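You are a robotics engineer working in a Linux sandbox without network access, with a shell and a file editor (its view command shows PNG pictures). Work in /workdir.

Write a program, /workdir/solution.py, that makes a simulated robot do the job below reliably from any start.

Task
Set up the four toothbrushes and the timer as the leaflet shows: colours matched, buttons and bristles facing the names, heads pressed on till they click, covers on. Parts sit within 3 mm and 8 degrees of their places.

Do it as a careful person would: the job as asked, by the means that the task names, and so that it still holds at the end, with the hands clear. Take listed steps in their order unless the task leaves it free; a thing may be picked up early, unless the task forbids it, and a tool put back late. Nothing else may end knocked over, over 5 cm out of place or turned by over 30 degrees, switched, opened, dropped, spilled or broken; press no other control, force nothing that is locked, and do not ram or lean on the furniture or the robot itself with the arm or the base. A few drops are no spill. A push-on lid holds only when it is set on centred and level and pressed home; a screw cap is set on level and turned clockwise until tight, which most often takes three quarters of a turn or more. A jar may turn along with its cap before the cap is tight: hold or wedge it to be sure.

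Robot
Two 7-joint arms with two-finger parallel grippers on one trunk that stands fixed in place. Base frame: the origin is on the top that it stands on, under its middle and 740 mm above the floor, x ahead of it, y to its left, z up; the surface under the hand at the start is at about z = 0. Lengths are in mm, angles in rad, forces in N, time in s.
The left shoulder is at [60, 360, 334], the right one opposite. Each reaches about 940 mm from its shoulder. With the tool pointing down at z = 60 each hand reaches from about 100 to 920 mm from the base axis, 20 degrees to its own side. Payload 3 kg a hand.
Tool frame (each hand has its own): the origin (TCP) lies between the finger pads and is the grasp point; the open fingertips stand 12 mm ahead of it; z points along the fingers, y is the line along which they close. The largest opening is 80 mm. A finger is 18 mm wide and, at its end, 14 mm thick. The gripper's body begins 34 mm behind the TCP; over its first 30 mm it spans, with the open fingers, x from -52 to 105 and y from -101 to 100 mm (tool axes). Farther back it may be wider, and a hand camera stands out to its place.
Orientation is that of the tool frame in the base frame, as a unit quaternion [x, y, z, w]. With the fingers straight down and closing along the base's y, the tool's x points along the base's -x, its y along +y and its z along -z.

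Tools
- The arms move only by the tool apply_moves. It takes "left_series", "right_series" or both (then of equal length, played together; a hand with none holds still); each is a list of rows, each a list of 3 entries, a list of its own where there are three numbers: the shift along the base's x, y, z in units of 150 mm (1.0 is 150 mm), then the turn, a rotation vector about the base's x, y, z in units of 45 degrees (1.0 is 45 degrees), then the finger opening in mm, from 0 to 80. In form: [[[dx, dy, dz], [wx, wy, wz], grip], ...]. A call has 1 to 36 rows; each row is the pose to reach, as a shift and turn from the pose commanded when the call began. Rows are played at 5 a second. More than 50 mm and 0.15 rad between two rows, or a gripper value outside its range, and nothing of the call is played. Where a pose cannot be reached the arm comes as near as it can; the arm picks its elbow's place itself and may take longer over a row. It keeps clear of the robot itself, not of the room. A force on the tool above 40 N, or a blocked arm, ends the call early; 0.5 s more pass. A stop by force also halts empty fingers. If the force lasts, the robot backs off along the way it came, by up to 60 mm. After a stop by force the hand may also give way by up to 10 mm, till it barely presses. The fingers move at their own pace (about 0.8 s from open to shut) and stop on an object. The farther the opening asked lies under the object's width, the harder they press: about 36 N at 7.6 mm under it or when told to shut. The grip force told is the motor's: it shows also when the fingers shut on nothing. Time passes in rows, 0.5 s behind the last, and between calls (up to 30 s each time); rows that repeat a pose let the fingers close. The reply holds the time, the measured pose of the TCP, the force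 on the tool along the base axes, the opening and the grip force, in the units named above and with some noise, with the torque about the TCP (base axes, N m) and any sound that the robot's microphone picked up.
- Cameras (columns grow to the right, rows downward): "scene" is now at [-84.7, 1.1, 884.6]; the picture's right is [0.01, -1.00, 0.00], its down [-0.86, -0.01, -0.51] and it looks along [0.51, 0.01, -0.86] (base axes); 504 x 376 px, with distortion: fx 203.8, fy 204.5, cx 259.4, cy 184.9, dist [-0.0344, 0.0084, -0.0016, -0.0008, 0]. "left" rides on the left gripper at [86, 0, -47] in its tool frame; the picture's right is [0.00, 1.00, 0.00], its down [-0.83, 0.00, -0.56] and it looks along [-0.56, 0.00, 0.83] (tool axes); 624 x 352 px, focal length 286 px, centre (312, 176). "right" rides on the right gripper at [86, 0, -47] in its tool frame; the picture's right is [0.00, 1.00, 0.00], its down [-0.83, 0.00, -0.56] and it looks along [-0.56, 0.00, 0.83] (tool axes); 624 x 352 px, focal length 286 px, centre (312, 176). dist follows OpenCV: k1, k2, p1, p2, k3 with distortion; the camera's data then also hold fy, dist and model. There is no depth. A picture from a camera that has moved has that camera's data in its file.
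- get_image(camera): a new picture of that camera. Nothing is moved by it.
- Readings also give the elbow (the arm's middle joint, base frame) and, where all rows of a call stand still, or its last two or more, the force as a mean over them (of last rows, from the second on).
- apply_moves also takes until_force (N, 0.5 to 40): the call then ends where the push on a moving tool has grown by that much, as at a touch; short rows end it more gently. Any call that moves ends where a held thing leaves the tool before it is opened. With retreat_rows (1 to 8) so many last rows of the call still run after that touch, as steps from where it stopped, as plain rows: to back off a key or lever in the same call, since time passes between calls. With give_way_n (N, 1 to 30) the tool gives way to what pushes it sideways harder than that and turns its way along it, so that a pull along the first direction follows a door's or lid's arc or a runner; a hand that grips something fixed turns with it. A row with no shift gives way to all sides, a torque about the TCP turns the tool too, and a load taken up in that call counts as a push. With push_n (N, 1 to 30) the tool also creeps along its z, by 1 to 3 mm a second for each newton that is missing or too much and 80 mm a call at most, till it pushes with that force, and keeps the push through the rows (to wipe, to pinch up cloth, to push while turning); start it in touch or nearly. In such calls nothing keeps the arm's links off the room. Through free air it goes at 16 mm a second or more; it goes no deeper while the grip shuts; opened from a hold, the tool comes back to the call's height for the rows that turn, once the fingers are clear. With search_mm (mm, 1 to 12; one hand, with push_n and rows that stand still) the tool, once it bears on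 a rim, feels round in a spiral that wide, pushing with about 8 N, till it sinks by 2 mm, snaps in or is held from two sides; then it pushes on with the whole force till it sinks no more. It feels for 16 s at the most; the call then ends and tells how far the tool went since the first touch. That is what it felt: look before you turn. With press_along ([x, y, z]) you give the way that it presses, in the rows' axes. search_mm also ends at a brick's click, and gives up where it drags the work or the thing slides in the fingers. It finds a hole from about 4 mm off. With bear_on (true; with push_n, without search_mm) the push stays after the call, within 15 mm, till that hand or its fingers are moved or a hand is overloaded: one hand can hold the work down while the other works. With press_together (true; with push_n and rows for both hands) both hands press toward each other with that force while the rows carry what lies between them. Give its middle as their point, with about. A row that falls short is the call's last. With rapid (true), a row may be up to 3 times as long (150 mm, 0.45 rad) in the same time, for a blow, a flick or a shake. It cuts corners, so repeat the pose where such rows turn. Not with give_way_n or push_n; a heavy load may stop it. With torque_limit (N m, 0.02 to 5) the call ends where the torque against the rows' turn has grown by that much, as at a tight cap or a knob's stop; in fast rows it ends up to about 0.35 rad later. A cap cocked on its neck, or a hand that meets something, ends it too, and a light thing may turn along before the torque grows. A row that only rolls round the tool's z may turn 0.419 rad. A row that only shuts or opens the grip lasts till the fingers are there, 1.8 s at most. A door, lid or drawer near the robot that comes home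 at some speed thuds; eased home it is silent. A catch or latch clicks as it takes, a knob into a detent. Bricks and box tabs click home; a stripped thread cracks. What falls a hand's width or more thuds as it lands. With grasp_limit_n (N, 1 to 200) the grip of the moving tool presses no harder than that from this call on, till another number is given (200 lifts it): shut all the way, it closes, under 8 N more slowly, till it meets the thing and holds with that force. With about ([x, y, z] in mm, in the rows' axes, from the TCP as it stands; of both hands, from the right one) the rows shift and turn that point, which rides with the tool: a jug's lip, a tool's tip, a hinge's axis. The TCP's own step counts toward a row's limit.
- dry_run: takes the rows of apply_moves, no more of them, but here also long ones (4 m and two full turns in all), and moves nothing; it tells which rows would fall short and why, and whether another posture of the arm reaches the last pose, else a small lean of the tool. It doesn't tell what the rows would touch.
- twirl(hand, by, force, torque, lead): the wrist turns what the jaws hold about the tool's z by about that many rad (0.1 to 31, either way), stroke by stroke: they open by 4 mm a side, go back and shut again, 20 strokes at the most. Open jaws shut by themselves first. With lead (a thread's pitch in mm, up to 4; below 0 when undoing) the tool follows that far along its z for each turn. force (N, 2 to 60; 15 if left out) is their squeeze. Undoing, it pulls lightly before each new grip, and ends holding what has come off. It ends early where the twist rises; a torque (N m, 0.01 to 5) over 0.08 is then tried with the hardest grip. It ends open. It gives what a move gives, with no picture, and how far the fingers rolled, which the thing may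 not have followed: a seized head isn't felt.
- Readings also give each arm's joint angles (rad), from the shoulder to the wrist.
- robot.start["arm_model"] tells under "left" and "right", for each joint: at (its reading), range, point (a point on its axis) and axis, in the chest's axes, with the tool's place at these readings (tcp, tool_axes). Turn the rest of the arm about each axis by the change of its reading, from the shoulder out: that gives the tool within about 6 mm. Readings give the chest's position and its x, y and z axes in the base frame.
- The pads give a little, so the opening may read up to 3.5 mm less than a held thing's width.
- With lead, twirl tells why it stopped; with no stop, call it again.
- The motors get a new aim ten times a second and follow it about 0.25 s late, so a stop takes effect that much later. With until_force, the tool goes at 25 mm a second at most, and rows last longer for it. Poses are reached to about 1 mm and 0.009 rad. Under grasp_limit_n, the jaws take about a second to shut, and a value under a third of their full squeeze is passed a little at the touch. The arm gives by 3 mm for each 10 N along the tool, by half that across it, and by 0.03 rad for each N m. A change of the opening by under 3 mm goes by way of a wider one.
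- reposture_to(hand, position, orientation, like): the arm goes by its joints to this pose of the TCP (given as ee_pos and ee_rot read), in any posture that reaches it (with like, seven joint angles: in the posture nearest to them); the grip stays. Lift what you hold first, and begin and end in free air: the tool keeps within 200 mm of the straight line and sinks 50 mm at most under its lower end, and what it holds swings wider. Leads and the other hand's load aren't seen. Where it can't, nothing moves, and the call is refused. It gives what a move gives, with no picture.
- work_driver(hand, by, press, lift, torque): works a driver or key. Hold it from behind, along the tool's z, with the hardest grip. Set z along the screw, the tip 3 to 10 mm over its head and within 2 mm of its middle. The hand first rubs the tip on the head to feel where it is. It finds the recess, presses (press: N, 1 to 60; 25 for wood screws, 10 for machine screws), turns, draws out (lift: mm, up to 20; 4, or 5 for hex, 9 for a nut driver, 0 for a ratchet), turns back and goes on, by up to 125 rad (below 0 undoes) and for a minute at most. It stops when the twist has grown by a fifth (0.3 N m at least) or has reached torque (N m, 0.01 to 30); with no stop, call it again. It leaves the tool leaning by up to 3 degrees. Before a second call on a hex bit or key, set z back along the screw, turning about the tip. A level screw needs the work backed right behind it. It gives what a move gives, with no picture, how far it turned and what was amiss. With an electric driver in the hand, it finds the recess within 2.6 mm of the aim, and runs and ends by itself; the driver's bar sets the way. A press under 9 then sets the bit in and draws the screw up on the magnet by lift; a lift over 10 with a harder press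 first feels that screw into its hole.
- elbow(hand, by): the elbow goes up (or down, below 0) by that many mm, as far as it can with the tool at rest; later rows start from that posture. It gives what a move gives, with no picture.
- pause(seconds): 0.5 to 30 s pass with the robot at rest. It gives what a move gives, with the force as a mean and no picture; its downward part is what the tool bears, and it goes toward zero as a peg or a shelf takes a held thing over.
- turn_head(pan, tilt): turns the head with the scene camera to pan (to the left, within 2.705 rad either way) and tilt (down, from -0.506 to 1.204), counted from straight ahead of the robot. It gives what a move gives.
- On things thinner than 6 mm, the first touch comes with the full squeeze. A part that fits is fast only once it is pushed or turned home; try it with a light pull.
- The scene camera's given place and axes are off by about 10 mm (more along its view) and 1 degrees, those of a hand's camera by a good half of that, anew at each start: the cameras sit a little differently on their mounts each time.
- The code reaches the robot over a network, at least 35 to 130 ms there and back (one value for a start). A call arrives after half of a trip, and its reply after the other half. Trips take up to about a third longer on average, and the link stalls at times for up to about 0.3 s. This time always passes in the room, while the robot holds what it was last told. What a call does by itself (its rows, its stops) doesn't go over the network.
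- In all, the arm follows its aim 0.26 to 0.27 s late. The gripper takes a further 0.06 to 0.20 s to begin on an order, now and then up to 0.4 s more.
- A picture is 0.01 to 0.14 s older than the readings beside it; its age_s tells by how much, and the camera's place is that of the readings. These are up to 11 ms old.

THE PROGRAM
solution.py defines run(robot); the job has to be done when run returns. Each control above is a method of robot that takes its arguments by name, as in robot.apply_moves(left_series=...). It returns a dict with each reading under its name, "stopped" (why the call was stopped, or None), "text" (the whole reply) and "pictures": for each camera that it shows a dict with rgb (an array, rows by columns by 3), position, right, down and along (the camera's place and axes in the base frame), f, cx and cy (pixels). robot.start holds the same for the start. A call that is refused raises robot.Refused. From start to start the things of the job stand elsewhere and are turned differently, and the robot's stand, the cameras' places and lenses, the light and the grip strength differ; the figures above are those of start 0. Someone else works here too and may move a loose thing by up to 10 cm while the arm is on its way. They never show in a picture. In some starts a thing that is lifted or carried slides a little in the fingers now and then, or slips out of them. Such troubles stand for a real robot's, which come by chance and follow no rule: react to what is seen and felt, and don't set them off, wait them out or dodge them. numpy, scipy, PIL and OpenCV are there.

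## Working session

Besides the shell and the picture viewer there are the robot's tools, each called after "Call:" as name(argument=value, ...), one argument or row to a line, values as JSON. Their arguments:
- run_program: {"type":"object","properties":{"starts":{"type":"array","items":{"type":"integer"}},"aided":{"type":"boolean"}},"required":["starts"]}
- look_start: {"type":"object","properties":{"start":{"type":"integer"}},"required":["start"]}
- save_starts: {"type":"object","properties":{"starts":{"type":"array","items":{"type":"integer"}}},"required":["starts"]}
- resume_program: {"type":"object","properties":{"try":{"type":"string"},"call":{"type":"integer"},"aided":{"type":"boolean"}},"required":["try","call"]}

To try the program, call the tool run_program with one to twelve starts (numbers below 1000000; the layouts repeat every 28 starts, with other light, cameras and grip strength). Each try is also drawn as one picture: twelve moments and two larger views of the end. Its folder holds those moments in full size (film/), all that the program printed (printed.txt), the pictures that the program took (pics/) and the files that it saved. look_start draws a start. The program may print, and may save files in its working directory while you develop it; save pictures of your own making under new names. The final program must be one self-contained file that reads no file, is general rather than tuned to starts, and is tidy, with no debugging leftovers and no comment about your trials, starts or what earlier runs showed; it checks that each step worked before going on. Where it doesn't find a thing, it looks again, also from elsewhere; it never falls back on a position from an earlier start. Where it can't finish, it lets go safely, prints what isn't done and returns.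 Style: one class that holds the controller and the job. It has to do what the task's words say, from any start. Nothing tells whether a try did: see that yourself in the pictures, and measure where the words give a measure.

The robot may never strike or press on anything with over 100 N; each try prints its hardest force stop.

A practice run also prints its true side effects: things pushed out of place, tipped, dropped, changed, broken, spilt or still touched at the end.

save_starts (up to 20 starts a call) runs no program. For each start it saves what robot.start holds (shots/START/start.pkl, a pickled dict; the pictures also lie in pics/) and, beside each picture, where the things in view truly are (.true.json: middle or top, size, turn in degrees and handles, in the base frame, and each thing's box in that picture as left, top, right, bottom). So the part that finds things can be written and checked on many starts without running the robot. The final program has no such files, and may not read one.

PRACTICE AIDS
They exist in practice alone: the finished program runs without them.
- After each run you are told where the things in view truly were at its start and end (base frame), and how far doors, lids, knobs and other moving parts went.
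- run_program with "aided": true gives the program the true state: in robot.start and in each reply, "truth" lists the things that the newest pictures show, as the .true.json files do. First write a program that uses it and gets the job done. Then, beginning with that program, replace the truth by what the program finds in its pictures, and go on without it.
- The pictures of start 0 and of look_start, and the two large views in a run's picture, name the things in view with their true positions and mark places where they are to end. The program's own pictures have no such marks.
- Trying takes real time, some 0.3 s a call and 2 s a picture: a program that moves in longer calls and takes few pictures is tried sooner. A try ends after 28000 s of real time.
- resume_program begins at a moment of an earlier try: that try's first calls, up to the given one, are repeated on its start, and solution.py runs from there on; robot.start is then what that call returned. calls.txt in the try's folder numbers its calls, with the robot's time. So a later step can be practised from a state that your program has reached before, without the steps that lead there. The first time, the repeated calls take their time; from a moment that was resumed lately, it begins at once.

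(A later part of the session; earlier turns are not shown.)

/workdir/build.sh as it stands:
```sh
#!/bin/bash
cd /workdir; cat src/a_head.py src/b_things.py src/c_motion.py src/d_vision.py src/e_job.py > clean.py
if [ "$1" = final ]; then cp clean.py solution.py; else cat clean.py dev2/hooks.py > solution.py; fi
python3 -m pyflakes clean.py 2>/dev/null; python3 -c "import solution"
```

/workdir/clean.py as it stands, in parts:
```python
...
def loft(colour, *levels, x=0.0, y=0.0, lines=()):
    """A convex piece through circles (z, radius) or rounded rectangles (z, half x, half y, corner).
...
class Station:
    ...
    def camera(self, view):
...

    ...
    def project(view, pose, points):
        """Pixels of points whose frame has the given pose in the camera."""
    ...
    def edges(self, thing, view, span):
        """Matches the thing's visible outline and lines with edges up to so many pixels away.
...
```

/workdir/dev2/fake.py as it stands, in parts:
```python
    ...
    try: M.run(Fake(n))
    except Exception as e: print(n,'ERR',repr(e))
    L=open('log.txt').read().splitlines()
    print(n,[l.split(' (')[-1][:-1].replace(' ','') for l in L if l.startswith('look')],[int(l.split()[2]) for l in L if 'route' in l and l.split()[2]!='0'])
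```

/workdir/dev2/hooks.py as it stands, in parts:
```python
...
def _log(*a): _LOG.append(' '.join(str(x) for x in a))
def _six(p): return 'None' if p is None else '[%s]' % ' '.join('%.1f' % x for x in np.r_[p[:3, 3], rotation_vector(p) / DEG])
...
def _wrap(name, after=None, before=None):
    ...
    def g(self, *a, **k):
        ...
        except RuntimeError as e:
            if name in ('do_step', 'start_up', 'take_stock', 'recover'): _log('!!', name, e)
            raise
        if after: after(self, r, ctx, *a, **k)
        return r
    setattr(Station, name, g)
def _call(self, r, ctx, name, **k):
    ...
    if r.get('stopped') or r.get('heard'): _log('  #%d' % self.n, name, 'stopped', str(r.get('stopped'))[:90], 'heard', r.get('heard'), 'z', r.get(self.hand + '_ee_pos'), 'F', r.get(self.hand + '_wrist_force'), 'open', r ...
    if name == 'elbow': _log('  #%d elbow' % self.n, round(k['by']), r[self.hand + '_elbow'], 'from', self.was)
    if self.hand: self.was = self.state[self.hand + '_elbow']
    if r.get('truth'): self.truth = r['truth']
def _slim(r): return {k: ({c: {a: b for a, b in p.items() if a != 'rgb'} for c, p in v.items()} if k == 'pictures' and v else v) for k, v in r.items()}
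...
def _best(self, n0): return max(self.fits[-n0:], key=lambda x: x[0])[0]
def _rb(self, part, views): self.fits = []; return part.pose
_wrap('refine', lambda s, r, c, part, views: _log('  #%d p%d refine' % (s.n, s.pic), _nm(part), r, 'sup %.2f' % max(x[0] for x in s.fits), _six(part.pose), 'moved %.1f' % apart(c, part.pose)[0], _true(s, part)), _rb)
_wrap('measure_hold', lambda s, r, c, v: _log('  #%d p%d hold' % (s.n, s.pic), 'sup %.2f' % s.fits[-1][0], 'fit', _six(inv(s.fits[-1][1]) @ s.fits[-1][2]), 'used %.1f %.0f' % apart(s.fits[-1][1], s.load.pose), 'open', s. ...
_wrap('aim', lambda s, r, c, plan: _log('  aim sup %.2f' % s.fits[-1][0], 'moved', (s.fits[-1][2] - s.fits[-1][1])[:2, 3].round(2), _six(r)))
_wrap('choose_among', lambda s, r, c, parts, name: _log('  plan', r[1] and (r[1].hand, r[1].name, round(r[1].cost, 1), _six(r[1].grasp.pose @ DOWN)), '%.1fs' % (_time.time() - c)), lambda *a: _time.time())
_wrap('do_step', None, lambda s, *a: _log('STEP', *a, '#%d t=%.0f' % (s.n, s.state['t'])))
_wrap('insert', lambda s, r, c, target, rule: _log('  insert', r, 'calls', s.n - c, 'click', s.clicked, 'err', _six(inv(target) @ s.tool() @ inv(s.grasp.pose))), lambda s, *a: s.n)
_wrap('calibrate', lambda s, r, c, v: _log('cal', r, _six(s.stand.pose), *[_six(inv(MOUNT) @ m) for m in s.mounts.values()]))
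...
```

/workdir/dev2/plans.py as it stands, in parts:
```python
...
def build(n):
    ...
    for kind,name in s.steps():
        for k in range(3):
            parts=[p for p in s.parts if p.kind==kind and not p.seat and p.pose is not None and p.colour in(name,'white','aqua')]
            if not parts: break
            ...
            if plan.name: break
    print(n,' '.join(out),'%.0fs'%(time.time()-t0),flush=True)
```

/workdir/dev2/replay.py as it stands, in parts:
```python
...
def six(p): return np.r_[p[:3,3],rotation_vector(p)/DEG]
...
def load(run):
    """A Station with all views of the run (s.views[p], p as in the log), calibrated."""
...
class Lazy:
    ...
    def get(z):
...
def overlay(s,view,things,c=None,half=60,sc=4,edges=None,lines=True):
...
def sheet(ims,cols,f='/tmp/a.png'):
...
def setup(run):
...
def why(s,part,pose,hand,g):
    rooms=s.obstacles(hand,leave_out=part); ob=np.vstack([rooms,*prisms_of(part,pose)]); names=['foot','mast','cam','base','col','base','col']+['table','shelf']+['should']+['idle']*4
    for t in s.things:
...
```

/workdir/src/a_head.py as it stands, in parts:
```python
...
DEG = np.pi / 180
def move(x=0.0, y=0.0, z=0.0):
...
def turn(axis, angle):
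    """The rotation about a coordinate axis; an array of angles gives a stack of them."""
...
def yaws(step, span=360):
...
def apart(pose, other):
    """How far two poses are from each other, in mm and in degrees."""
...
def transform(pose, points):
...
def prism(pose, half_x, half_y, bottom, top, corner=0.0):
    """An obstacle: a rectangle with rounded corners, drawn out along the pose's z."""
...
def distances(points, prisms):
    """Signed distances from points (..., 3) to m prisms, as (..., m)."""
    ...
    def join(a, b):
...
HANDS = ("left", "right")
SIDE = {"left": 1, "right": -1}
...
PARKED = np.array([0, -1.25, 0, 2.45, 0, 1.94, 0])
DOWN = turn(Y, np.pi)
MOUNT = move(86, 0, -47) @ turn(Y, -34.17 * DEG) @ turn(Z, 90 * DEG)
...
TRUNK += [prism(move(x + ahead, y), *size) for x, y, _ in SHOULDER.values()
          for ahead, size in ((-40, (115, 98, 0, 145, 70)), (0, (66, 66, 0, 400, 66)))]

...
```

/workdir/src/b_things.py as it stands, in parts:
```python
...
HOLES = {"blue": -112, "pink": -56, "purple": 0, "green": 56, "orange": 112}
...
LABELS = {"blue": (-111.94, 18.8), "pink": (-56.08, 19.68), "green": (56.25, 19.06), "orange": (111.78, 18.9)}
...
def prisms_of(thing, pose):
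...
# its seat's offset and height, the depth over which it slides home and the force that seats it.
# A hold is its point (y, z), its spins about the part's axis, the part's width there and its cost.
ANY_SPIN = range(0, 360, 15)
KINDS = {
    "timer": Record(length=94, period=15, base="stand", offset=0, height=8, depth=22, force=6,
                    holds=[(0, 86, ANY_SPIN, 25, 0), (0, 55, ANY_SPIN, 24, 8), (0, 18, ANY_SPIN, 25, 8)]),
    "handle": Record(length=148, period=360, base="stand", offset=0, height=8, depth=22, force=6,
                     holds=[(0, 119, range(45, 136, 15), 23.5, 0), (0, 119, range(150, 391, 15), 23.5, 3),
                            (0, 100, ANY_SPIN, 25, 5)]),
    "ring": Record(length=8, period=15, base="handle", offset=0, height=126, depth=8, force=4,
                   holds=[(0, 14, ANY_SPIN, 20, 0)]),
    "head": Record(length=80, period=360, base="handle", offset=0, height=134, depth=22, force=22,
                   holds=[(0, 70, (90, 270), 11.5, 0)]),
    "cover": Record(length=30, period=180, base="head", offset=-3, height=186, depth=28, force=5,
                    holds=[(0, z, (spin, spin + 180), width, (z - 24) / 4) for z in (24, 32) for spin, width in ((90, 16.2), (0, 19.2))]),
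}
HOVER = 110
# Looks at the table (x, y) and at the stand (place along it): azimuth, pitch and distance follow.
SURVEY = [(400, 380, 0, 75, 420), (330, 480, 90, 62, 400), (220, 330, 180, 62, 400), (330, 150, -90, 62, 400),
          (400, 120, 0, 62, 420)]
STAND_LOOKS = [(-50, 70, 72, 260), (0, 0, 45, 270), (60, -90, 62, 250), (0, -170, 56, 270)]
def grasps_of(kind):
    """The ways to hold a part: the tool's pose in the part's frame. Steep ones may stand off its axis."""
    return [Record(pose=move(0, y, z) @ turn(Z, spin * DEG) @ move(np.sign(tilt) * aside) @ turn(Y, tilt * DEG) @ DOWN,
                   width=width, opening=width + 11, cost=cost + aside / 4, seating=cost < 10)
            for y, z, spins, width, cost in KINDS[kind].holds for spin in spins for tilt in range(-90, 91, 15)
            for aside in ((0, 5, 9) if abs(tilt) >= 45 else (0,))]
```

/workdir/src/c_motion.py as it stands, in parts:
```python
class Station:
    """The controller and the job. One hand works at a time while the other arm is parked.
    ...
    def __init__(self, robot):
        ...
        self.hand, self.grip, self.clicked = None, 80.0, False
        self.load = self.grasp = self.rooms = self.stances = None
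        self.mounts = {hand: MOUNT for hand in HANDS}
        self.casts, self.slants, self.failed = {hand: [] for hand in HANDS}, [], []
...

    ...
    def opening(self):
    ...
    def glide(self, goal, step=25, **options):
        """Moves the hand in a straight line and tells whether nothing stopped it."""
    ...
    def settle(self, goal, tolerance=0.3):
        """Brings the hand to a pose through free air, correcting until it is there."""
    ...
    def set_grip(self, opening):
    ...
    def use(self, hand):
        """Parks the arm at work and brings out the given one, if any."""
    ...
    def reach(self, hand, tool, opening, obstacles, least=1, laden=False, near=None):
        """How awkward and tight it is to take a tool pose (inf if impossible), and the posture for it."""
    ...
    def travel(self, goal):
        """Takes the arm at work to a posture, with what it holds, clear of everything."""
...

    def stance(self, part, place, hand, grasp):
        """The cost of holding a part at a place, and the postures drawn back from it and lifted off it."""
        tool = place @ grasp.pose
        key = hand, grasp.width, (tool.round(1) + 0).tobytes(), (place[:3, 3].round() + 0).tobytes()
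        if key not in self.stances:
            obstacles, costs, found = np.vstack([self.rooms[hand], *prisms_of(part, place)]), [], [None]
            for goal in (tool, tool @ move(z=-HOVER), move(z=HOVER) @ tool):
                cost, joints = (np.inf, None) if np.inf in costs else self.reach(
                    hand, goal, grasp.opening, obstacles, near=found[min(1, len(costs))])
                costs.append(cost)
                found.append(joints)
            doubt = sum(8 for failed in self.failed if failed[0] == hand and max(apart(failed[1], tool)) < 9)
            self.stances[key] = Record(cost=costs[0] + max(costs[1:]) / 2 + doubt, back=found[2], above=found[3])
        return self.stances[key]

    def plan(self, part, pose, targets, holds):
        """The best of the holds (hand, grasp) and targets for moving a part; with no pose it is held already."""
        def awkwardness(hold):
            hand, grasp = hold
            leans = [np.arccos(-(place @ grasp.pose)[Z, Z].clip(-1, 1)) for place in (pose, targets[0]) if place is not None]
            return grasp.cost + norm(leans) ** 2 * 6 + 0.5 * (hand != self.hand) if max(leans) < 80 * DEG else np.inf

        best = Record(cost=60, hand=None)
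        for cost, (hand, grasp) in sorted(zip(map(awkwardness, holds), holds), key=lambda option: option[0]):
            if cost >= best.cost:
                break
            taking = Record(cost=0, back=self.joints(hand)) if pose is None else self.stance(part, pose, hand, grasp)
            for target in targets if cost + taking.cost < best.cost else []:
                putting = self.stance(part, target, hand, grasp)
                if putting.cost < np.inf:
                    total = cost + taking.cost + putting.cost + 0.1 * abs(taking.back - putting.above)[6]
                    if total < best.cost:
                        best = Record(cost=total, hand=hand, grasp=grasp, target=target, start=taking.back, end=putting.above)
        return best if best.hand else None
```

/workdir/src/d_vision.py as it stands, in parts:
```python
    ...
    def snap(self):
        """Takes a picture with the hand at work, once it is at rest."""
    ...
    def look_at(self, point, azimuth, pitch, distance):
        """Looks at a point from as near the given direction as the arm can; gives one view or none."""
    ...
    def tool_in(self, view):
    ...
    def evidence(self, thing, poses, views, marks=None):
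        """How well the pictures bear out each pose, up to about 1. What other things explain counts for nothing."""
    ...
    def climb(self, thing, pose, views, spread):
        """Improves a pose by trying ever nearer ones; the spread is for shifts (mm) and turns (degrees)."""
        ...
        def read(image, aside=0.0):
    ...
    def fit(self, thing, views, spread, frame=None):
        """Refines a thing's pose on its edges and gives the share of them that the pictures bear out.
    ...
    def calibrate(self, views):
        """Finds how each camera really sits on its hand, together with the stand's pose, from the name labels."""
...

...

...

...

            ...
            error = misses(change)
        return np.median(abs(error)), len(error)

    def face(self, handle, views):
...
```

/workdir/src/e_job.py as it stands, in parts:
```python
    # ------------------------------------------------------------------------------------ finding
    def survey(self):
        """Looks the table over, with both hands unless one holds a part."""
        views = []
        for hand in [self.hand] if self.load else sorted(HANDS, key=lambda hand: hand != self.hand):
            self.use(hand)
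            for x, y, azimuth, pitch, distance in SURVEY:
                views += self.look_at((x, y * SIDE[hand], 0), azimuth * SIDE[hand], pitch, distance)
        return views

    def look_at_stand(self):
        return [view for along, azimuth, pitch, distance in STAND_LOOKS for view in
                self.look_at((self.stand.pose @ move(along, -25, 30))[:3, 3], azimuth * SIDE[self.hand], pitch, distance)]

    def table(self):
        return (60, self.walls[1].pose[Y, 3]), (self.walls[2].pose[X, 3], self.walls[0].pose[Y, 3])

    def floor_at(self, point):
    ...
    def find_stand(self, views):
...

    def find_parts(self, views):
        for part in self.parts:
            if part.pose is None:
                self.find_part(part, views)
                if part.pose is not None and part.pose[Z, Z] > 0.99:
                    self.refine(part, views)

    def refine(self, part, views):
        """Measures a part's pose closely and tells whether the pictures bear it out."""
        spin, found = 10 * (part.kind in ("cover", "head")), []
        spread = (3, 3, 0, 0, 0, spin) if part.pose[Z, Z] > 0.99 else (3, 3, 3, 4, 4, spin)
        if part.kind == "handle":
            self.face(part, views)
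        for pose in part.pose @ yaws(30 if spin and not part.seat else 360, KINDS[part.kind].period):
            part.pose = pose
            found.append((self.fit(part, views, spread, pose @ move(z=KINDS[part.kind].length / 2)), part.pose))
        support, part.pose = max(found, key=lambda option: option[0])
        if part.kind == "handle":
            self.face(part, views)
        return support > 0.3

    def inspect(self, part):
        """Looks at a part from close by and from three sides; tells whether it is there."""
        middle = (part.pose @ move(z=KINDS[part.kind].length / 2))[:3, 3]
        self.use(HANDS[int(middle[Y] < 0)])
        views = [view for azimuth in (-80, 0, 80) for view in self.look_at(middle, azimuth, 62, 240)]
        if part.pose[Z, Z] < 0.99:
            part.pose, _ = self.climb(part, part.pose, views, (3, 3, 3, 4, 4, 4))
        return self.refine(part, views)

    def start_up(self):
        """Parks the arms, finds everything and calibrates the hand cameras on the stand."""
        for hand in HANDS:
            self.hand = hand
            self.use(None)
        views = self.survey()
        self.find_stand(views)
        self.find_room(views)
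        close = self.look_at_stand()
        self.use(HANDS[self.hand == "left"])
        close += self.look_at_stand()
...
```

View /tmp/a.png

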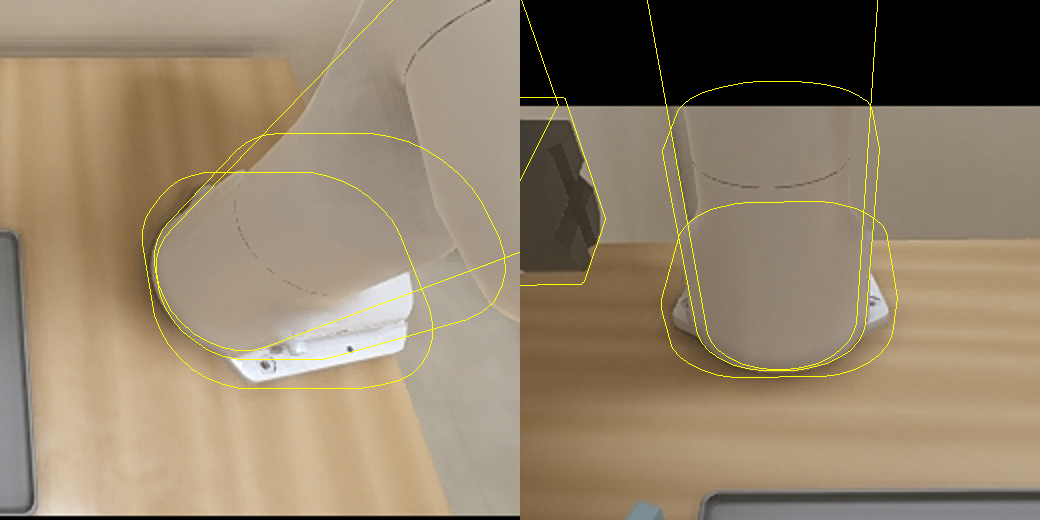

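```bash
cd /workdir; python3 - <<'E'
f='src/a_head.py'; t=open(f).read()
t=t.replace("((-40, (115, 98, 0, 145, 70)), (0, (66, 66, 0, 400, 66)))]","((-40, (115, 98, 0, 25, 70)), (-30, (99, 72, 0, 145, 68)), (0, (62, 62, 0, 400, 62)))]")
open(f,'w').write(t)
f='dev2/replay.py'; t=open(f).read()
t=t.replace("'base','col','base','col'","'flange','base','col','flange','base','col'").replace("z=-HOVER","z=-65").replace("z=HOVER","z=65")
open(f,'w').write(t)

f='src/b_things.py'; t=open(f).read()
a=t.index('KINDS = {'); b=t.index('# Looks at the table')
t=t[:a]+'''KINDS = {
    "timer": Record(length=94, period=15, base="stand", offset=0, height=8, depth=22, force=7,
                    holds=[(86, ANY_SPIN, 25, 0)] + [(z, ANY_SPIN, 24.5, 8) for z in (60, 38, 18)]),
    "handle": Record(length=148, period=360, base="stand", offset=0, height=8, depth=22, force=7,
                     holds=[(119, range(45, 136, 15), 23.5, 0), (119, range(150, 391, 15), 23.5, 3),
                            (100, ANY_SPIN, 25, 5), (65, ANY_SPIN, 25, 9)]),
    "ring": Record(length=8, period=15, base="handle", offset=0, height=126, depth=8, force=5,
                   holds=[(14, ANY_SPIN, 20, 0)]),
    "head": Record(length=80, period=360, base="handle", offset=0, height=134, depth=22, force=22,
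                   holds=[(70, (90, 270), 11.5, 0), (18, ANY_SPIN, 13, 12)]),
    "cover": Record(length=30, period=180, base="head", offset=-3, height=186, depth=28, force=5,
                    holds=[(z, (spin, spin + 180), width, cost) for z, cost in ((24, 0), (30, 2), (34.5, 5))
                           for spin, width in ((90, 16.2), (0, 19.2))]),
}
HOVERS = (110, 65)
'''+t[b:]
t=t.replace("# A hold is its point (y, z), its spins","# A hold is its height, its spins")
t=t.replace("move(0, y, z) @ turn(Z, spin * DEG)","move(z=z) @ turn(Z, spin * DEG)").replace("for y, z, spins, width, cost in","for z, spins, width, cost in")
t=t.replace(", seating=cost < 10)",")")
open(f,'w').write(t)

f='src/c_motion.py'; t=open(f).read()
a=t.index('    def stance(self')
t=t[:a]+'''    def stance(self, part, place, hand, grasp):
        """The cost of holding a part at a place, and the ways to draw back from it and to lift off it."""
        tool = place @ grasp.pose
        key = hand, grasp.width, (tool.round(1) + 0).tobytes(), (place[:3, 3].round() + 0).tobytes()
        if key in self.stances:
            return self.stances[key]
        obstacles = np.vstack([self.rooms[hand], *prisms_of(part, place)])
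        cost, joints = self.reach(hand, tool, grasp.opening, obstacles) if tool[Z, Z] < -0.17 else (np.inf, None)

        def leave(way):
            for hover in HOVERS if cost < np.inf else ():
                effort, posture = self.reach(hand, move(*hover * way) @ tool, grasp.opening, obstacles, near=joints)
                if effort < np.inf:
                    return Record(cost=effort / 2 + (HOVERS[0] - hover) / 15, hover=hover, joints=posture)
            return Record(cost=np.inf)

        back, above = leave(-tool[:3, Z]), leave(np.eye(3)[Z])
        doubt = sum(8 for other, failed in self.failed if other == hand and max(apart(failed, tool)) < 9)
        self.stances[key] = Record(cost=cost + max(back.cost, above.cost) + doubt, back=back, above=above)
        return self.stances[key]

    def holds(self, part, extra=()):
        """The ways (hand, grasp) to have a part in the hand. Planning for it begins here."""
        self.rooms, self.stances = {hand: np.vstack([self.obstacles(hand, leave_out=part), *extra]) for hand in HANDS}, {}
        return [(self.hand, self.grasp)] if self.load else list(product(HANDS, grasps_of(part.kind)))

    def plan(self, part, pose, targets, holds, name=None):
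        """The best of the holds and targets for moving a part; with no pose it is held already."""
        def awkwardness(hold):
            hand, grasp = hold
            leans = [np.arccos(-(place @ grasp.pose)[Z, Z].clip(-1, 1)) for place in (pose, targets[0]) if place is not None]
            return grasp.cost + norm(leans) ** 2 * 6 + 0.5 * (hand != self.hand) if max(leans) < 80 * DEG else np.inf

        best = Record(cost=60, hand=None)
        for cost, (hand, grasp) in sorted(zip(map(awkwardness, holds), holds), key=lambda option: option[0]):
            if cost >= best.cost:
                break
            taking = Record(cost=0, back=Record(joints=self.joints(hand))) if pose is None else self.stance(part, pose, hand, grasp)
            for target in targets if cost + taking.cost < best.cost else []:
                putting = self.stance(part, target, hand, grasp)
                if putting.cost < np.inf:
                    total = cost + taking.cost + putting.cost + 0.1 * abs(taking.back.joints - putting.above.joints)[6]
                    if total < best.cost:
                        best = Record(cost=total, part=part, hand=hand, grasp=grasp, target=target, name=name,
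                                      taking=taking, putting=putting)
        return best if best.hand else None
'''
t=t.replace("self.load = self.grasp = self.rooms = self.stances = None","self.load = self.grasp = self.rooms = self.stances = None\n        self.troubles, self.reviewed = 0, set()")
open(f,'w').write(t)

f='src/e_job.py'; t=open(f).read()
a=t.index('    def survey(self'); b=t.index('    def table(self')
t=t[:a]+'''    def survey(self):
        """Looks the table over, with both hands unless one holds a part, and after a trouble from other places."""
        views = []
        for hand in [self.hand] if self.load else sorted(HANDS, key=lambda hand: hand != self.hand):
            self.use(hand)
            for look in SURVEY:
                x, y, azimuth, pitch, distance = look + self.random.uniform(-1, 1, 5) * (40, 40, 25, 5, 20) * (self.troubles > 0)
                views += self.look_at((x, y * SIDE[hand], 0), azimuth * SIDE[hand], pitch, distance)
        return views

    def look_at_stand(self, height=30):
        return [view for along, azimuth, pitch, distance in STAND_LOOKS for view in
                self.look_at((self.stand.pose @ move(along, -25, height))[:3, 3], azimuth * SIDE[self.hand], pitch, distance)]

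'''+t[b:]
a=t.index('    def find_parts(self')
t=t[:a]+'''    def find_parts(self, views):
        missing = [part for part in self.parts if part.pose is None]
        for part in missing:
            self.find_part(part, views)
            if part.pose is not None and part.pose[Z, Z] > 0.99:
                self.refine(part, views)
        for part in missing:
            if part.pose is not None and part.pose[Z, Z] <= 0.99 and not self.inspect(part):
                part.pose = None

    def refine(self, part, views, free=False):
        """Measures a part's pose closely and tells whether the pictures bear it out.

        Its height and slant are kept unless they are set free."""
        before, rule, found = part.pose, KINDS[part.kind], []
        upright, flat_sided = before[Z, Z] > 0.99, part.kind in ("cover", "head")
        if part.kind == "handle":
            self.face(part, views)
        for pose in part.pose @ yaws(30 if flat_sided and not part.seat and (upright or free) else 360, rule.period):
            part.pose, middle = pose, pose @ move(z=rule.length / 2)
            if free:
                support = self.fit(part, views, (3, 3, 3, 4, 4, 10 * flat_sided), middle)
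            else:
                support = self.fit(part, views, (3, 3, 0, 0, 0, 10 * flat_sided if upright else 4), move(*middle[:3, 3]))
            found.append((support, part.pose))
        support, part.pose = max(found, key=lambda option: option[0])
        if part.kind == "handle":
            self.face(part, views)
        part.pose = min(part.pose @ yaws(rule.period), key=lambda pose: apart(pose, before)[1])
        return support > 0.3

    def inspect(self, part):
        """Looks at a part from close by and from three sides; tells whether it is there."""
        middle, lying = (part.pose @ move(z=KINDS[part.kind].length / 2))[:3, 3], part.pose[Z, Z] <= 0.99
        self.use(HANDS[int(middle[Y] < 0)])
        views = [view for azimuth in (-80, 0, 80) for view in self.look_at(middle, azimuth, 62, 240)]
        if lying:
            part.pose, _ = self.climb(part, part.pose, views, (3, 3, 3, 4, 4, 4))
        return self.refine(part, views, lying)

    def start_up(self):
        """Parks the arms, finds everything and calibrates the hand cameras on the stand."""
        for hand in HANDS:
            if abs(self.joints(hand) - PARKED).max() > 0.3:
                self.hand = hand
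                self.back_off()
                self.use(None)
        views = self.survey()
        self.find_stand(views)
        self.find_room(views)
        close = self.look_at_stand()
        self.use(HANDS[self.hand == "left"])
        close += self.look_at_stand()
        if self.calibrate(views + close) > 0.3:
            self.mounts = {hand: MOUNT for hand in HANDS}
            raise RuntimeError("the cameras could not be calibrated")
        self.find_room(views)
        self.find_trays(views)
        self.find_parts(views)

    def take_stock(self):
        """Looks everything over again and finds what is no longer where it was."""
        self.back_off()
        views, before = self.survey(), self.stand.pose
        if self.evidence(self.stand, [before], views)[0] < 0.6:
            self.find_stand(views)
        self.fit(self.stand, views, (3, 3, 0, 0, 0, 1.5))
        if apart(self.stand.pose, before)[0] < 1.5 and apart(self.stand.pose, before)[1] < 0.7:
            self.stand.pose = before
        for part in self.parts:
            if part.seat:
                part.pose = self.stand.pose @ inv(before) @ part.pose
        if not self.load:
            self.find_trays(views)
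            for part in self.parts:
                if not part.seat and part.pose is not None and self.evidence(part, [part.pose], views)[0] < 0.3:
                    part.pose = None
            self.find_parts(views)

    # ----------------------------------------------------------------------------------- deciding
    def seated(self, kind, name):
        return next((part for part in self.parts if part.kind == kind and part.seat == name), None)

    def loose(self, kind):
        return [part for part in self.parts if part.kind == kind and not part.seat and part.pose is not None]

    def steps(self):
        """What is not done yet, in the leaflet's order."""
        order = [("timer", "purple")] + list(product(("handle", "ring", "head", "cover"), LABELS))
        return [step for step in order if not self.seated(*step)]

    def seats(self, kind, name):
        """The poses in which a part of this kind sits rightly at a name's place."""
        rule = KINDS[kind]
        pose = self.stand.pose @ move(HOLES[name], 10.5, rule.height)
        if rule.base != "stand":
            base = self.seated(rule.base, name).pose
            pose[:2, 3] = (base @ move(0, rule.offset))[:2, 3]
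        return pose @ yaws(rule.period)

    def free_spots(self, near):
        """Places on the bare table with room around them and well off the stand, the nearest first."""
        spots = np.mgrid[230:560:30, -480:481:30, 15:16].reshape(3, -1).T
        room = np.sort(distances(spots, self.obstacles(self.hand)), 1)[:, 1]
        room = np.minimum(room, distances(spots, np.array(prisms_of(self.stand, self.stand.pose)))[:, 0] - 25)
        spots = [spot for spot, gap in zip(spots, room) if gap > 45 and self.floor_at(spot) == 0]
        return [move(*spot[:2]) for spot in sorted(spots, key=lambda spot: norm(spot[:2] - near[:2]))]

    def plan_direct(self, part, name):
        """Plans a part's move to its seat with one grasp."""
        holds = [(hand, grasp) for hand, grasp in self.holds(part) if grasp.cost < 12 and grasp.failures < 2]
        return self.plan(part, None if self.load else part.pose, self.seats(part.kind, name), holds, name)

    def plan_aside(self, part, name=None):
        """Plans to stand a part on a free spot; given a name, so that a second grasp gets it to that seat."""
        pose, seats = None if self.load else part.pose, self.seats(part.kind, name) if name else []
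        takers = [hold for hold in self.holds(part) if self.load or self.stance(part, pose, *hold).cost < np.inf]
        putters = [(hand, grasp) for hand, grasp in product(HANDS, grasps_of(part.kind)) if takers and grasp.cost < 12
                   and any(self.stance(part, seat, hand, grasp).cost < np.inf for seat in seats)]
        for spot in self.free_spots((part.pose + self.stand.pose)[:3, 3] / 2)[::2] if takers and (putters or not name) else []:
            plan = self.plan(part, pose, spot @ yaws(30), takers)
            if plan and (not name or self.plan(part, plan.target, seats, putters)):
                return plan
        return None

    def choose(self, kind, name):
        """Plans the next move for a step. A cover that the finished brushes would shut in is got out early."""
        brushes = prism(self.stand.pose @ move(0, 9), 124, 13, 0, 218)
        for cover in self.loose("cover") if not self.load and kind != "cover" else []:
            if all(self.stance(cover, cover.pose, *hold).cost > 25 for hold in self.holds(cover, [brushes])):
                plan = self.plan_aside(cover)
                if plan and plan.taking.cost < 20:
                    return plan
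        parts = [self.load] if self.load else [part for part in self.loose(kind) if part.colour in (name, "white", "aqua")]
        if self.load and self.load.kind != kind:
            name = None
        for planner in (self.plan_direct, self.plan_aside) if name else [self.plan_aside]:
            plans = [plan for part in parts for plan in [planner(part, name)] if plan]
            if plans:
                return min(plans, key=lambda plan: plan.cost)
        raise RuntimeError(f"the {kind} cannot be reached" if parts else f"the {kind} was not found")

    # ------------------------------------------------------------------------------------ working
    def pick(self, plan):
        """Takes a part from where it is seen to be; gives False if that calls for a new plan."""
        part, views = plan.part, []
        self.use(plan.hand)
        self.grip = plan.grasp.opening
        self.failed.append((plan.hand, part.pose @ plan.grasp.pose))
        self.travel(plan.taking.back.joints)
        self.set_grip(plan.grasp.opening)
        for distance, leeway in ((45, 8), (30, 4)):
            expected = part.pose
            views.append(self.snap())
            if not self.refine(part, views):
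                part.pose = None
                raise RuntimeError(f"the {part.kind} is not where it was seen")
            shift, angle = apart(part.pose, expected)
            if shift > leeway or angle > 8:
                self.failed.pop()
                return False
            tool = part.pose @ plan.grasp.pose
            self.settle(tool @ move(z=-distance), distance / 45)
        if not self.glide(tool, 8, until_force=5) and apart(self.tool(), tool)[0] > 3:
            raise RuntimeError(f"the fingers met something on the way to the {part.kind}")
        self.settle(tool, 0.4)
        self.set_grip(0)
        if abs(self.opening() - plan.grasp.width) > 2:
            raise RuntimeError(f"the fingers did not close well on the {part.kind}")
        self.failed.pop()
        pose = inv(part.pose) @ self.tool_in(self.snap())
        self.load, self.grasp = part, Record(**{**vars(plan.grasp), "pose": pose @ move(y=inv(pose)[Y, 3])})
        self.glide(move(z=plan.taking.above.hover) @ self.tool(), 15)
        return True

    def measure_hold(self, view):
        """Sees how the part sits between the fingers, and takes that over where it has slid or turned."""
        part, tool = self.load, self.tool_in(view)
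        expected = part.pose
        frame = tool @ turn(Y, np.arctan2(*self.grasp.pose[Z, [X, Z]]))
        support = self.fit(part, [view], (0.3, 0.2, 2, 0.3, 1.5, 0), frame)
        if support < 0.3 or apart(part.pose, expected)[0] < 1.2:
            part.pose = expected
        if part.kind == "handle":
            self.face(part, [view])
        self.grasp.pose = inv(part.pose) @ tool

    def aim(self, plan):
        """Looks at the held part and at what is to take it, and gives the part's target anew."""
        view, rule = self.snap(), KINDS[self.load.kind]
        self.measure_hold(view)
        if not plan.name:
            return plan.target
        base = self.stand if rule.base == "stand" else self.seated(rule.base, plan.name)
        before = base.pose
        if self.fit(base, [view], (0.3, 0.3, 0, 0, 0, 0.05)) < 0.15:
            base.pose = before
            if not self.grasp.failures:
                raise RuntimeError(f"the {base.kind} is not where it was seen")
        return min(self.seats(self.load.kind, plan.name), key=lambda pose: apart(pose, plan.target)[1])

    def insert(self, target, rule):
        """Slides the held part home and tells whether it felt so. Caught on the rim, it is tried a little aside."""
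        self.clicked = False
        for radius, angle in [(0, 0)] + list(product((1, 2), np.arange(6) * np.pi / 3)):
            tool = move(radius * np.cos(angle), radius * np.sin(angle)) @ target @ self.grasp.pose
            if self.glide(move(z=rule.depth + 4) @ tool, 4, until_force=4):
                self.settle(move(z=rule.depth + 4) @ tool)
            self.glide(move(z=-6) @ tool, 2, until_force=min(rule.force, 9))
            if self.tool()[Z, 3] - tool[Z, 3] < rule.depth - 4.5:
                break
            self.glide(move(z=4) @ self.tool())
        else:
            raise RuntimeError(f"the {self.load.kind} does not go in")
        if self.load.kind != "head":
            return abs(self.tool()[Z, 3] - tool[Z, 3]) < 4
        for _ in range(2):
            if not self.clicked:
                self.glide(move(z=-12) @ tool, 2, until_force=rule.force - 8)
        return self.clicked

    def verify(self, part, views):
        """Sees whether a part is where it was put. One that sits badly counts as loose again, except a
        head: its handle would come along with it."""
        target = part.pose
        if not self.refine(part, views):
            part.pose = target
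            if not self.inspect(part):
                part.pose = part.seat = None
                raise RuntimeError(f"the {part.kind} did not stay where it was put")
        if part.seat and part.kind != "head":
            shift, angle = min((apart(part.pose, seat) for seat in self.seats(part.kind, part.seat)), key=lambda error: error[1])
            if shift > 2.5 or angle > 4.5 and KINDS[part.kind].period > 15:
                part.seat = None

    def put(self, plan):
        """Carries the held part to its target, sets it down or home and sees that it sits rightly."""
        part = self.load
        self.travel(plan.putting.above.joints)
        self.settle(move(z=38) @ self.aim(plan) @ self.grasp.pose, 1)
        target = self.aim(plan)
        if plan.name:
            home = self.insert(target, KINDS[part.kind])
        else:
            home = not self.glide(move(z=-8) @ target @ self.grasp.pose, 2, until_force=3)
        self.load, part.pose, part.seat = None, target, plan.name
        self.set_grip(self.grasp.opening)
        tool, views = self.tool(), []
        for distance in (40, plan.putting.back.hover):
            self.glide(tool @ move(z=-distance), 15)
            views.append(self.snap())
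        self.verify(part, views)
        if not home and part.kind != "head":
            part.seat = None

    def back_off(self):
        """Gets the hand up and clear after a failed step."""
        if self.load:
            self.grasp.failures += 1
        elif self.hand and self.grip < 80:
            self.set_grip(min(80, max(self.grip, self.opening() + 11)))
        if self.hand and self.tool()[Z, 3] < 260:
            self.glide(move(z=HOVERS[1]) @ self.tool(), 15, until_force=15)

    def advance(self):
        """Does the next thing; gives False when there is none. The handles are looked over before the
        rings go on, and the timer and the covers at the end."""
        kind, name = (self.steps() or [(None, None)])[0]
        due = {"ring": ("handle",), None: ("timer", "cover")}.get(kind)
        if due and due not in self.reviewed:
            self.reviewed.add(due)
            views = self.look_at_stand(70 if kind else 140)
            for part in self.parts:
                if part.kind in due:
                    self.verify(part, views)
        elif kind:
            plan = self.choose(kind, name)
            if self.load or self.pick(plan):
                self.put(plan)
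        else:
            return False
        return True

    def finish(self):
        """Stands a part that is still held on the table, and takes the hands away."""
        if self.load or self.steps():
            self.back_off()
        plan = self.load and self.plan_aside(self.load)
        if plan:
            self.put(plan)
        elif self.load:
            self.glide(move(z=-self.tool()[Z, 3]) @ self.tool(), 5, until_force=3)
            self.load = None
            self.back_off()
        self.use(None)

    def run(self):
        looking, failures = self.start_up, (RuntimeError, self.robot.Refused)
        for _ in range(70):
            try:
                if looking:
                    looking()
                looking = None
                if not self.advance():
                    break
            except failures as trouble:
                print("Trouble:", trouble)
                looking, self.troubles = looking or self.take_stock, self.troubles + 1
                if self.troubles > 7:
                    break
        try:
            self.finish()
        except failures as trouble:
            print("Trouble:", trouble)
        for kind, name in self.steps():
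            print(f"Not done: the {kind} at the {'middle' if kind == 'timer' else name} place")


def run(robot):
    Station(robot).run()
'''
open(f,'w').write(t)
f='src/b_things.py'; t=open(f).read()
t=t.replace("cost=cost + aside / 4)","cost=cost + aside / 4, failures=0)")
open(f,'w').write(t)
f='src/d_vision.py'; t=open(f).read()
t=t.replace("return np.median(abs(error)), len(error)","return np.median(abs(error))")
open(f,'w').write(t)

f='dev2/hooks.py'; t=open(f).read()
t=t.replace("('do_step', 'start_up', 'take_stock', 'recover')","('advance', 'start_up', 'take_stock', 'finish')")
a=t.index("_wrap('choose_among'"); b=t.index("_wrap('insert'")
t=t[:a]+'''_wrap('choose', lambda s, r, c, *a: _log('  plan', (r.hand, r.name, round(r.cost, 1), _six(r.grasp.pose @ DOWN)), r.part.kind, '%.1fs' % (_time.time() - c)), lambda *a: _time.time())
_wrap('advance', None, lambda s: _log('STEP', *(s.steps() or [('end', 'end')])[0], '#%d t=%.0f' % (s.n, s.state['t'])))
for _m in ('start_up', 'take_stock', 'finish'): _wrap(_m)
'''+t[b:]
t=t.replace("def _rb(self, part, views)","def _rb(self, part, views, free=0)").replace("lambda s, r, c, part, views: _log('  #%d p%d refine'","lambda s, r, c, part, views, free=0: _log('  #%d p%d refine'")
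t=t.replace("    if name == 'elbow': _log('  #%d elbow' % self.n, round(k['by']), r[self.hand + '_elbow'], 'from', self.was)\n    if self.hand: self.was = self.state[self.hand + '_elbow']\n","")
t=t.replace("            raise\n        if after","            raise\n        except Exception as e:\n            if name == 'call': _log('  refused', a, str(e)[:80], k.get('like') and np.round(k['like'], 2).tolist())\n            raise\n        if after")
t=t.replace("if name in ('advance'","if name in ('advance'")
open(f,'w').write(t)
f='dev2/plans.py'; t=open(f).read()
a=t.index("            parts=[p for"); b=t.index("    print(n,")
t=t[:a]+'''            parts=[p for p in s.loose(kind) if p.colour in(name,'white','aqua')]
            if not parts: break
            try: plan=s.choose(kind,name); part=plan.part
            except RuntimeError:
                part=parts[0]
                out.append('\\n  FAIL %s %s %s'%(kind,name,six(part.pose)[:3].round())+' / '.join(','.join('%s:%d'%x for x in Counter(why(s,part,pose,h,g) for g in grasps_of(kind) if (pose@g.pose)[Z,Z]<-.6).most_common(4)) for pose in (part.pose,s.seats(kind,name)[0]) for h in HANDS)+'\\n'); part.pose,part.seat=s.seats(kind,name)[0],name; break
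            s.hand=plan.hand; part.pose,part.seat=plan.target,plan.name; out+=[part.kind[:2]+('%s%.0f'%(plan.hand[0],plan.cost))+('' if plan.name else '>')]*int(plan.cost>14 or not plan.name)
            if plan.name: break
'''+t[b:]
t=t.replace("range(3):","range(5):").replace("""    print(n,' '.join(out),'%.0fs'%(time.time()-t0),flush=True)""","""    if out: print(n,' '.join(out),'%.0fs'%(time.time()-t0),flush=True)""")
open(f,'w').write(t)
E
./build.sh; ./pl 1 12 14 18 22 3 19 9 13 15 17 11 2 6
```

```text
1 
  FAIL timer purple [ 221. -305.   33.]noik0:202,head0:172,tray0:11,table0:9 / head0:267,tray0:71,table0:36,wall0:19 / self0:337,ok:335,stand0:176,mast0:69 / ok:373,self0:354,stand0:196,noik0:49
14 col35 47s
19 her21 41s
13 her17 48s
17 col15 47s
18 col8> her20 56s
3 cor15 41s
9 her16 52s
15 her15 cor14 91s
```

```bash
cd /workdir/dev2; cat > t4.py <<'E'
from plans import *
s=build(1); part=s.parts[0]; print(six(part.pose), transform(part.pose,np.array([[0,0,94.]])), [p.pose[:2,3] for p in s.loose('head')+s.loose('cover')], s.trays[1].pose[:2,3])
for g in grasps_of('timer'):
    t=part.pose@g.pose; p=inv(part.pose)@t
    if t[Z,Z]<-.9 and abs(t[Z,Y])<.14 and norm(p[:2,3])<1 and p[Z,3]<50: print(int(p[Z,3]),t[:3,Z].round(1),t[:2,X].round(1),why(s,part,part.pose,'right',g),why(s,part,part.pose,'left',g))
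E
python3 t4.py; cd ..; BOX='(112,0,512,352)' python3 dev2/replay.py 017_start1 1 3 19 20 21
```

```text
[ 221.4 -305.3   33.3   95.6   56.1   47.7] [[ 303.44 -343.26    7.53]] [array([ 321., -311.]), array([ 321., -367.]), array([ 321., -423.]), array([ 321., -479.]), array([ 279., -473.]), array([ 393., -330.]), array([ 190., -281.])] [ 321. -395.]
38 [-0.2  0.2 -1. ] [ 0.9 -0.4] head0 head0
38 [-0.2  0.2 -1. ] [-0.9  0.4] head0 head0
18 [-0.2  0.2 -1. ] [ 0.9 -0.4] head0 head0
18 [-0.2  0.2 -1. ] [-0.9  0.4] tray0 tray0
```

View /tmp/a.png

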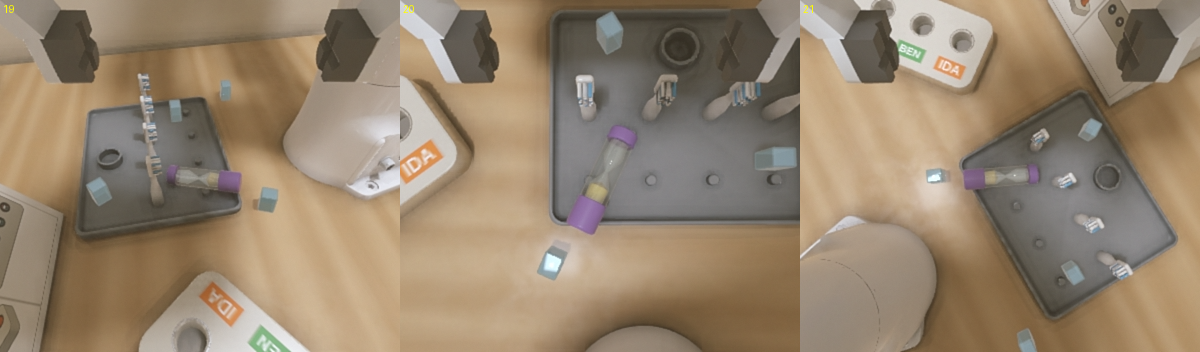

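```bash
cd /workdir/dev2; cat > t4.py <<'E'
from replay import *
s=setup('017_start1'); V=[s.views[p].get() for p in list(range(1,11))+[19,20,21]]
for k in (0,1):
  tr=s.trays[k]; p0=tr.pose
  for h in (8,10,12,14,16,20):
    tr.pieces=[loft("grey",(0,120,100,10),(h,120,100,10))]; tr.pose=p0; r=s.fit(tr,V,(3,3,0,0,0,1)); print(h,round(r,2),tr.pose[:2,3].round(1),end='; ')
  print()
t=s.parts[0]; V=V[-3:]; p0=t.pose
for k in range(3):
    t.pose=p0; t.pose,sc=s.climb(t,t.pose,V,(3,3,3,4,4,4)); a=np.degrees(np.arccos(t.pose[2,2]))
    for j in range(3):
        r=s.fit(t,V,(3,3,3,4,4,0),t.pose@move(z=47)); print(round(sc,2),round(a),round(r,2),(t.pose@move(z=47))[:3,3].round(1),round(np.degrees(np.arccos(t.pose[2,2]))),end=' | ')
    print()
sheet([overlay(s,v,[t],half=70,sc=2.8,edges=s.edges(t,v,3)) for v in V],3)
E
python3 t4.py
```

```text
8 0.59 [311.5 234.1]; 10 0.58 [312.  234.9]; 12 0.54 [312.3 234.9]; 14 0.47 [312.5 234.8]; 16 0.38 [312.7 233.9]; 20 0.35 [309.5 234.2]; 
8 0.54 [ 320.6 -397.3]; 10 0.5 [ 321.4 -395.9]; 12 0.53 [ 321.4 -395.3]; 14 0.45 [ 321.2 -395.5]; 16 0.33 [ 319.5 -399.7]; 20 0.33 [ 318.4 -400. ]; 
0.89 98 0.6 [ 262.6 -324.3   17.7] 104 | 0.89 98 0.6 [ 262.6 -324.3   17.5] 105 | 0.89 98 0.61 [ 262.6 -324.3   17.5] 105 | 
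0.9 99 0.6 [ 262.6 -324.3   17.7] 104 | 0.9 99 0.6 [ 262.6 -324.3   17.5] 105 | 0.9 99 0.6 [ 262.6 -324.3   17.4] 105 | 
0.91 100 0.62 [ 262.5 -324.3   20.2] 106 | 0.91 100 0.61 [ 262.5 -324.2   19.1] 106 | 0.91 100 0.6 [ 262.5 -324.2   17.7] 104 | 
```

View /tmp/a.png

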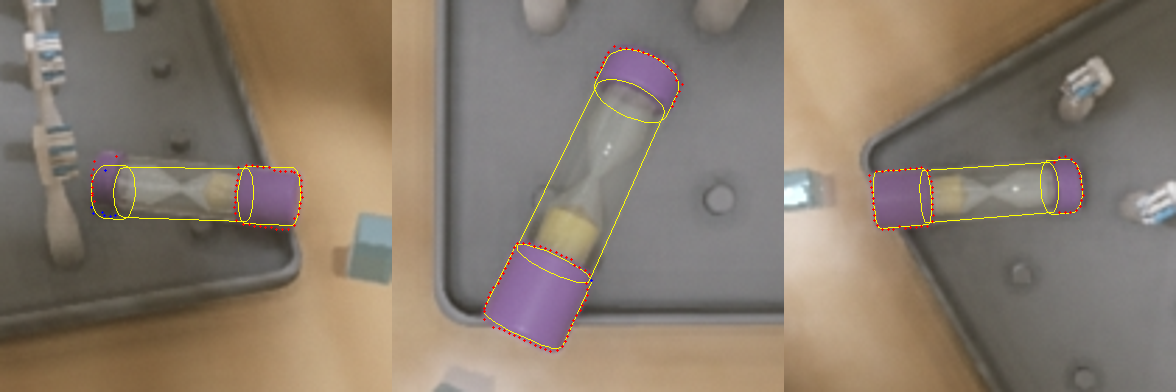

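```bash
cd /workdir/dev2; cat > t4.py <<'E'
from replay import *
s=setup('017_start1'); V=[s.views[p].get() for p in [19,20,21]]
t=s.parts[0]
t.pose=move(261.5,-324,21)@turn(Z,-25*DEG)@turn(Y,97*DEG)@move(z=-47)
r=s.fit(t,V,(1,1,0,0,0,1),move(261.5,-324,21)); print(r,(t.pose@move(z=47))[:3,3])
ims=[]
for z in (88,11):
  ims+=[overlay(s,v,[t],c=s.project(v,inv(s.camera(v))@t.pose,np.array([[0,0,z]]))[0],half=26,sc=6,edges=s.edges(t,v,3)) for v in V]
sheet(ims,3)
E
python3 t4.py
```

```text
0.5800059089891456 [ 261.35 -323.81   21.  ]
```

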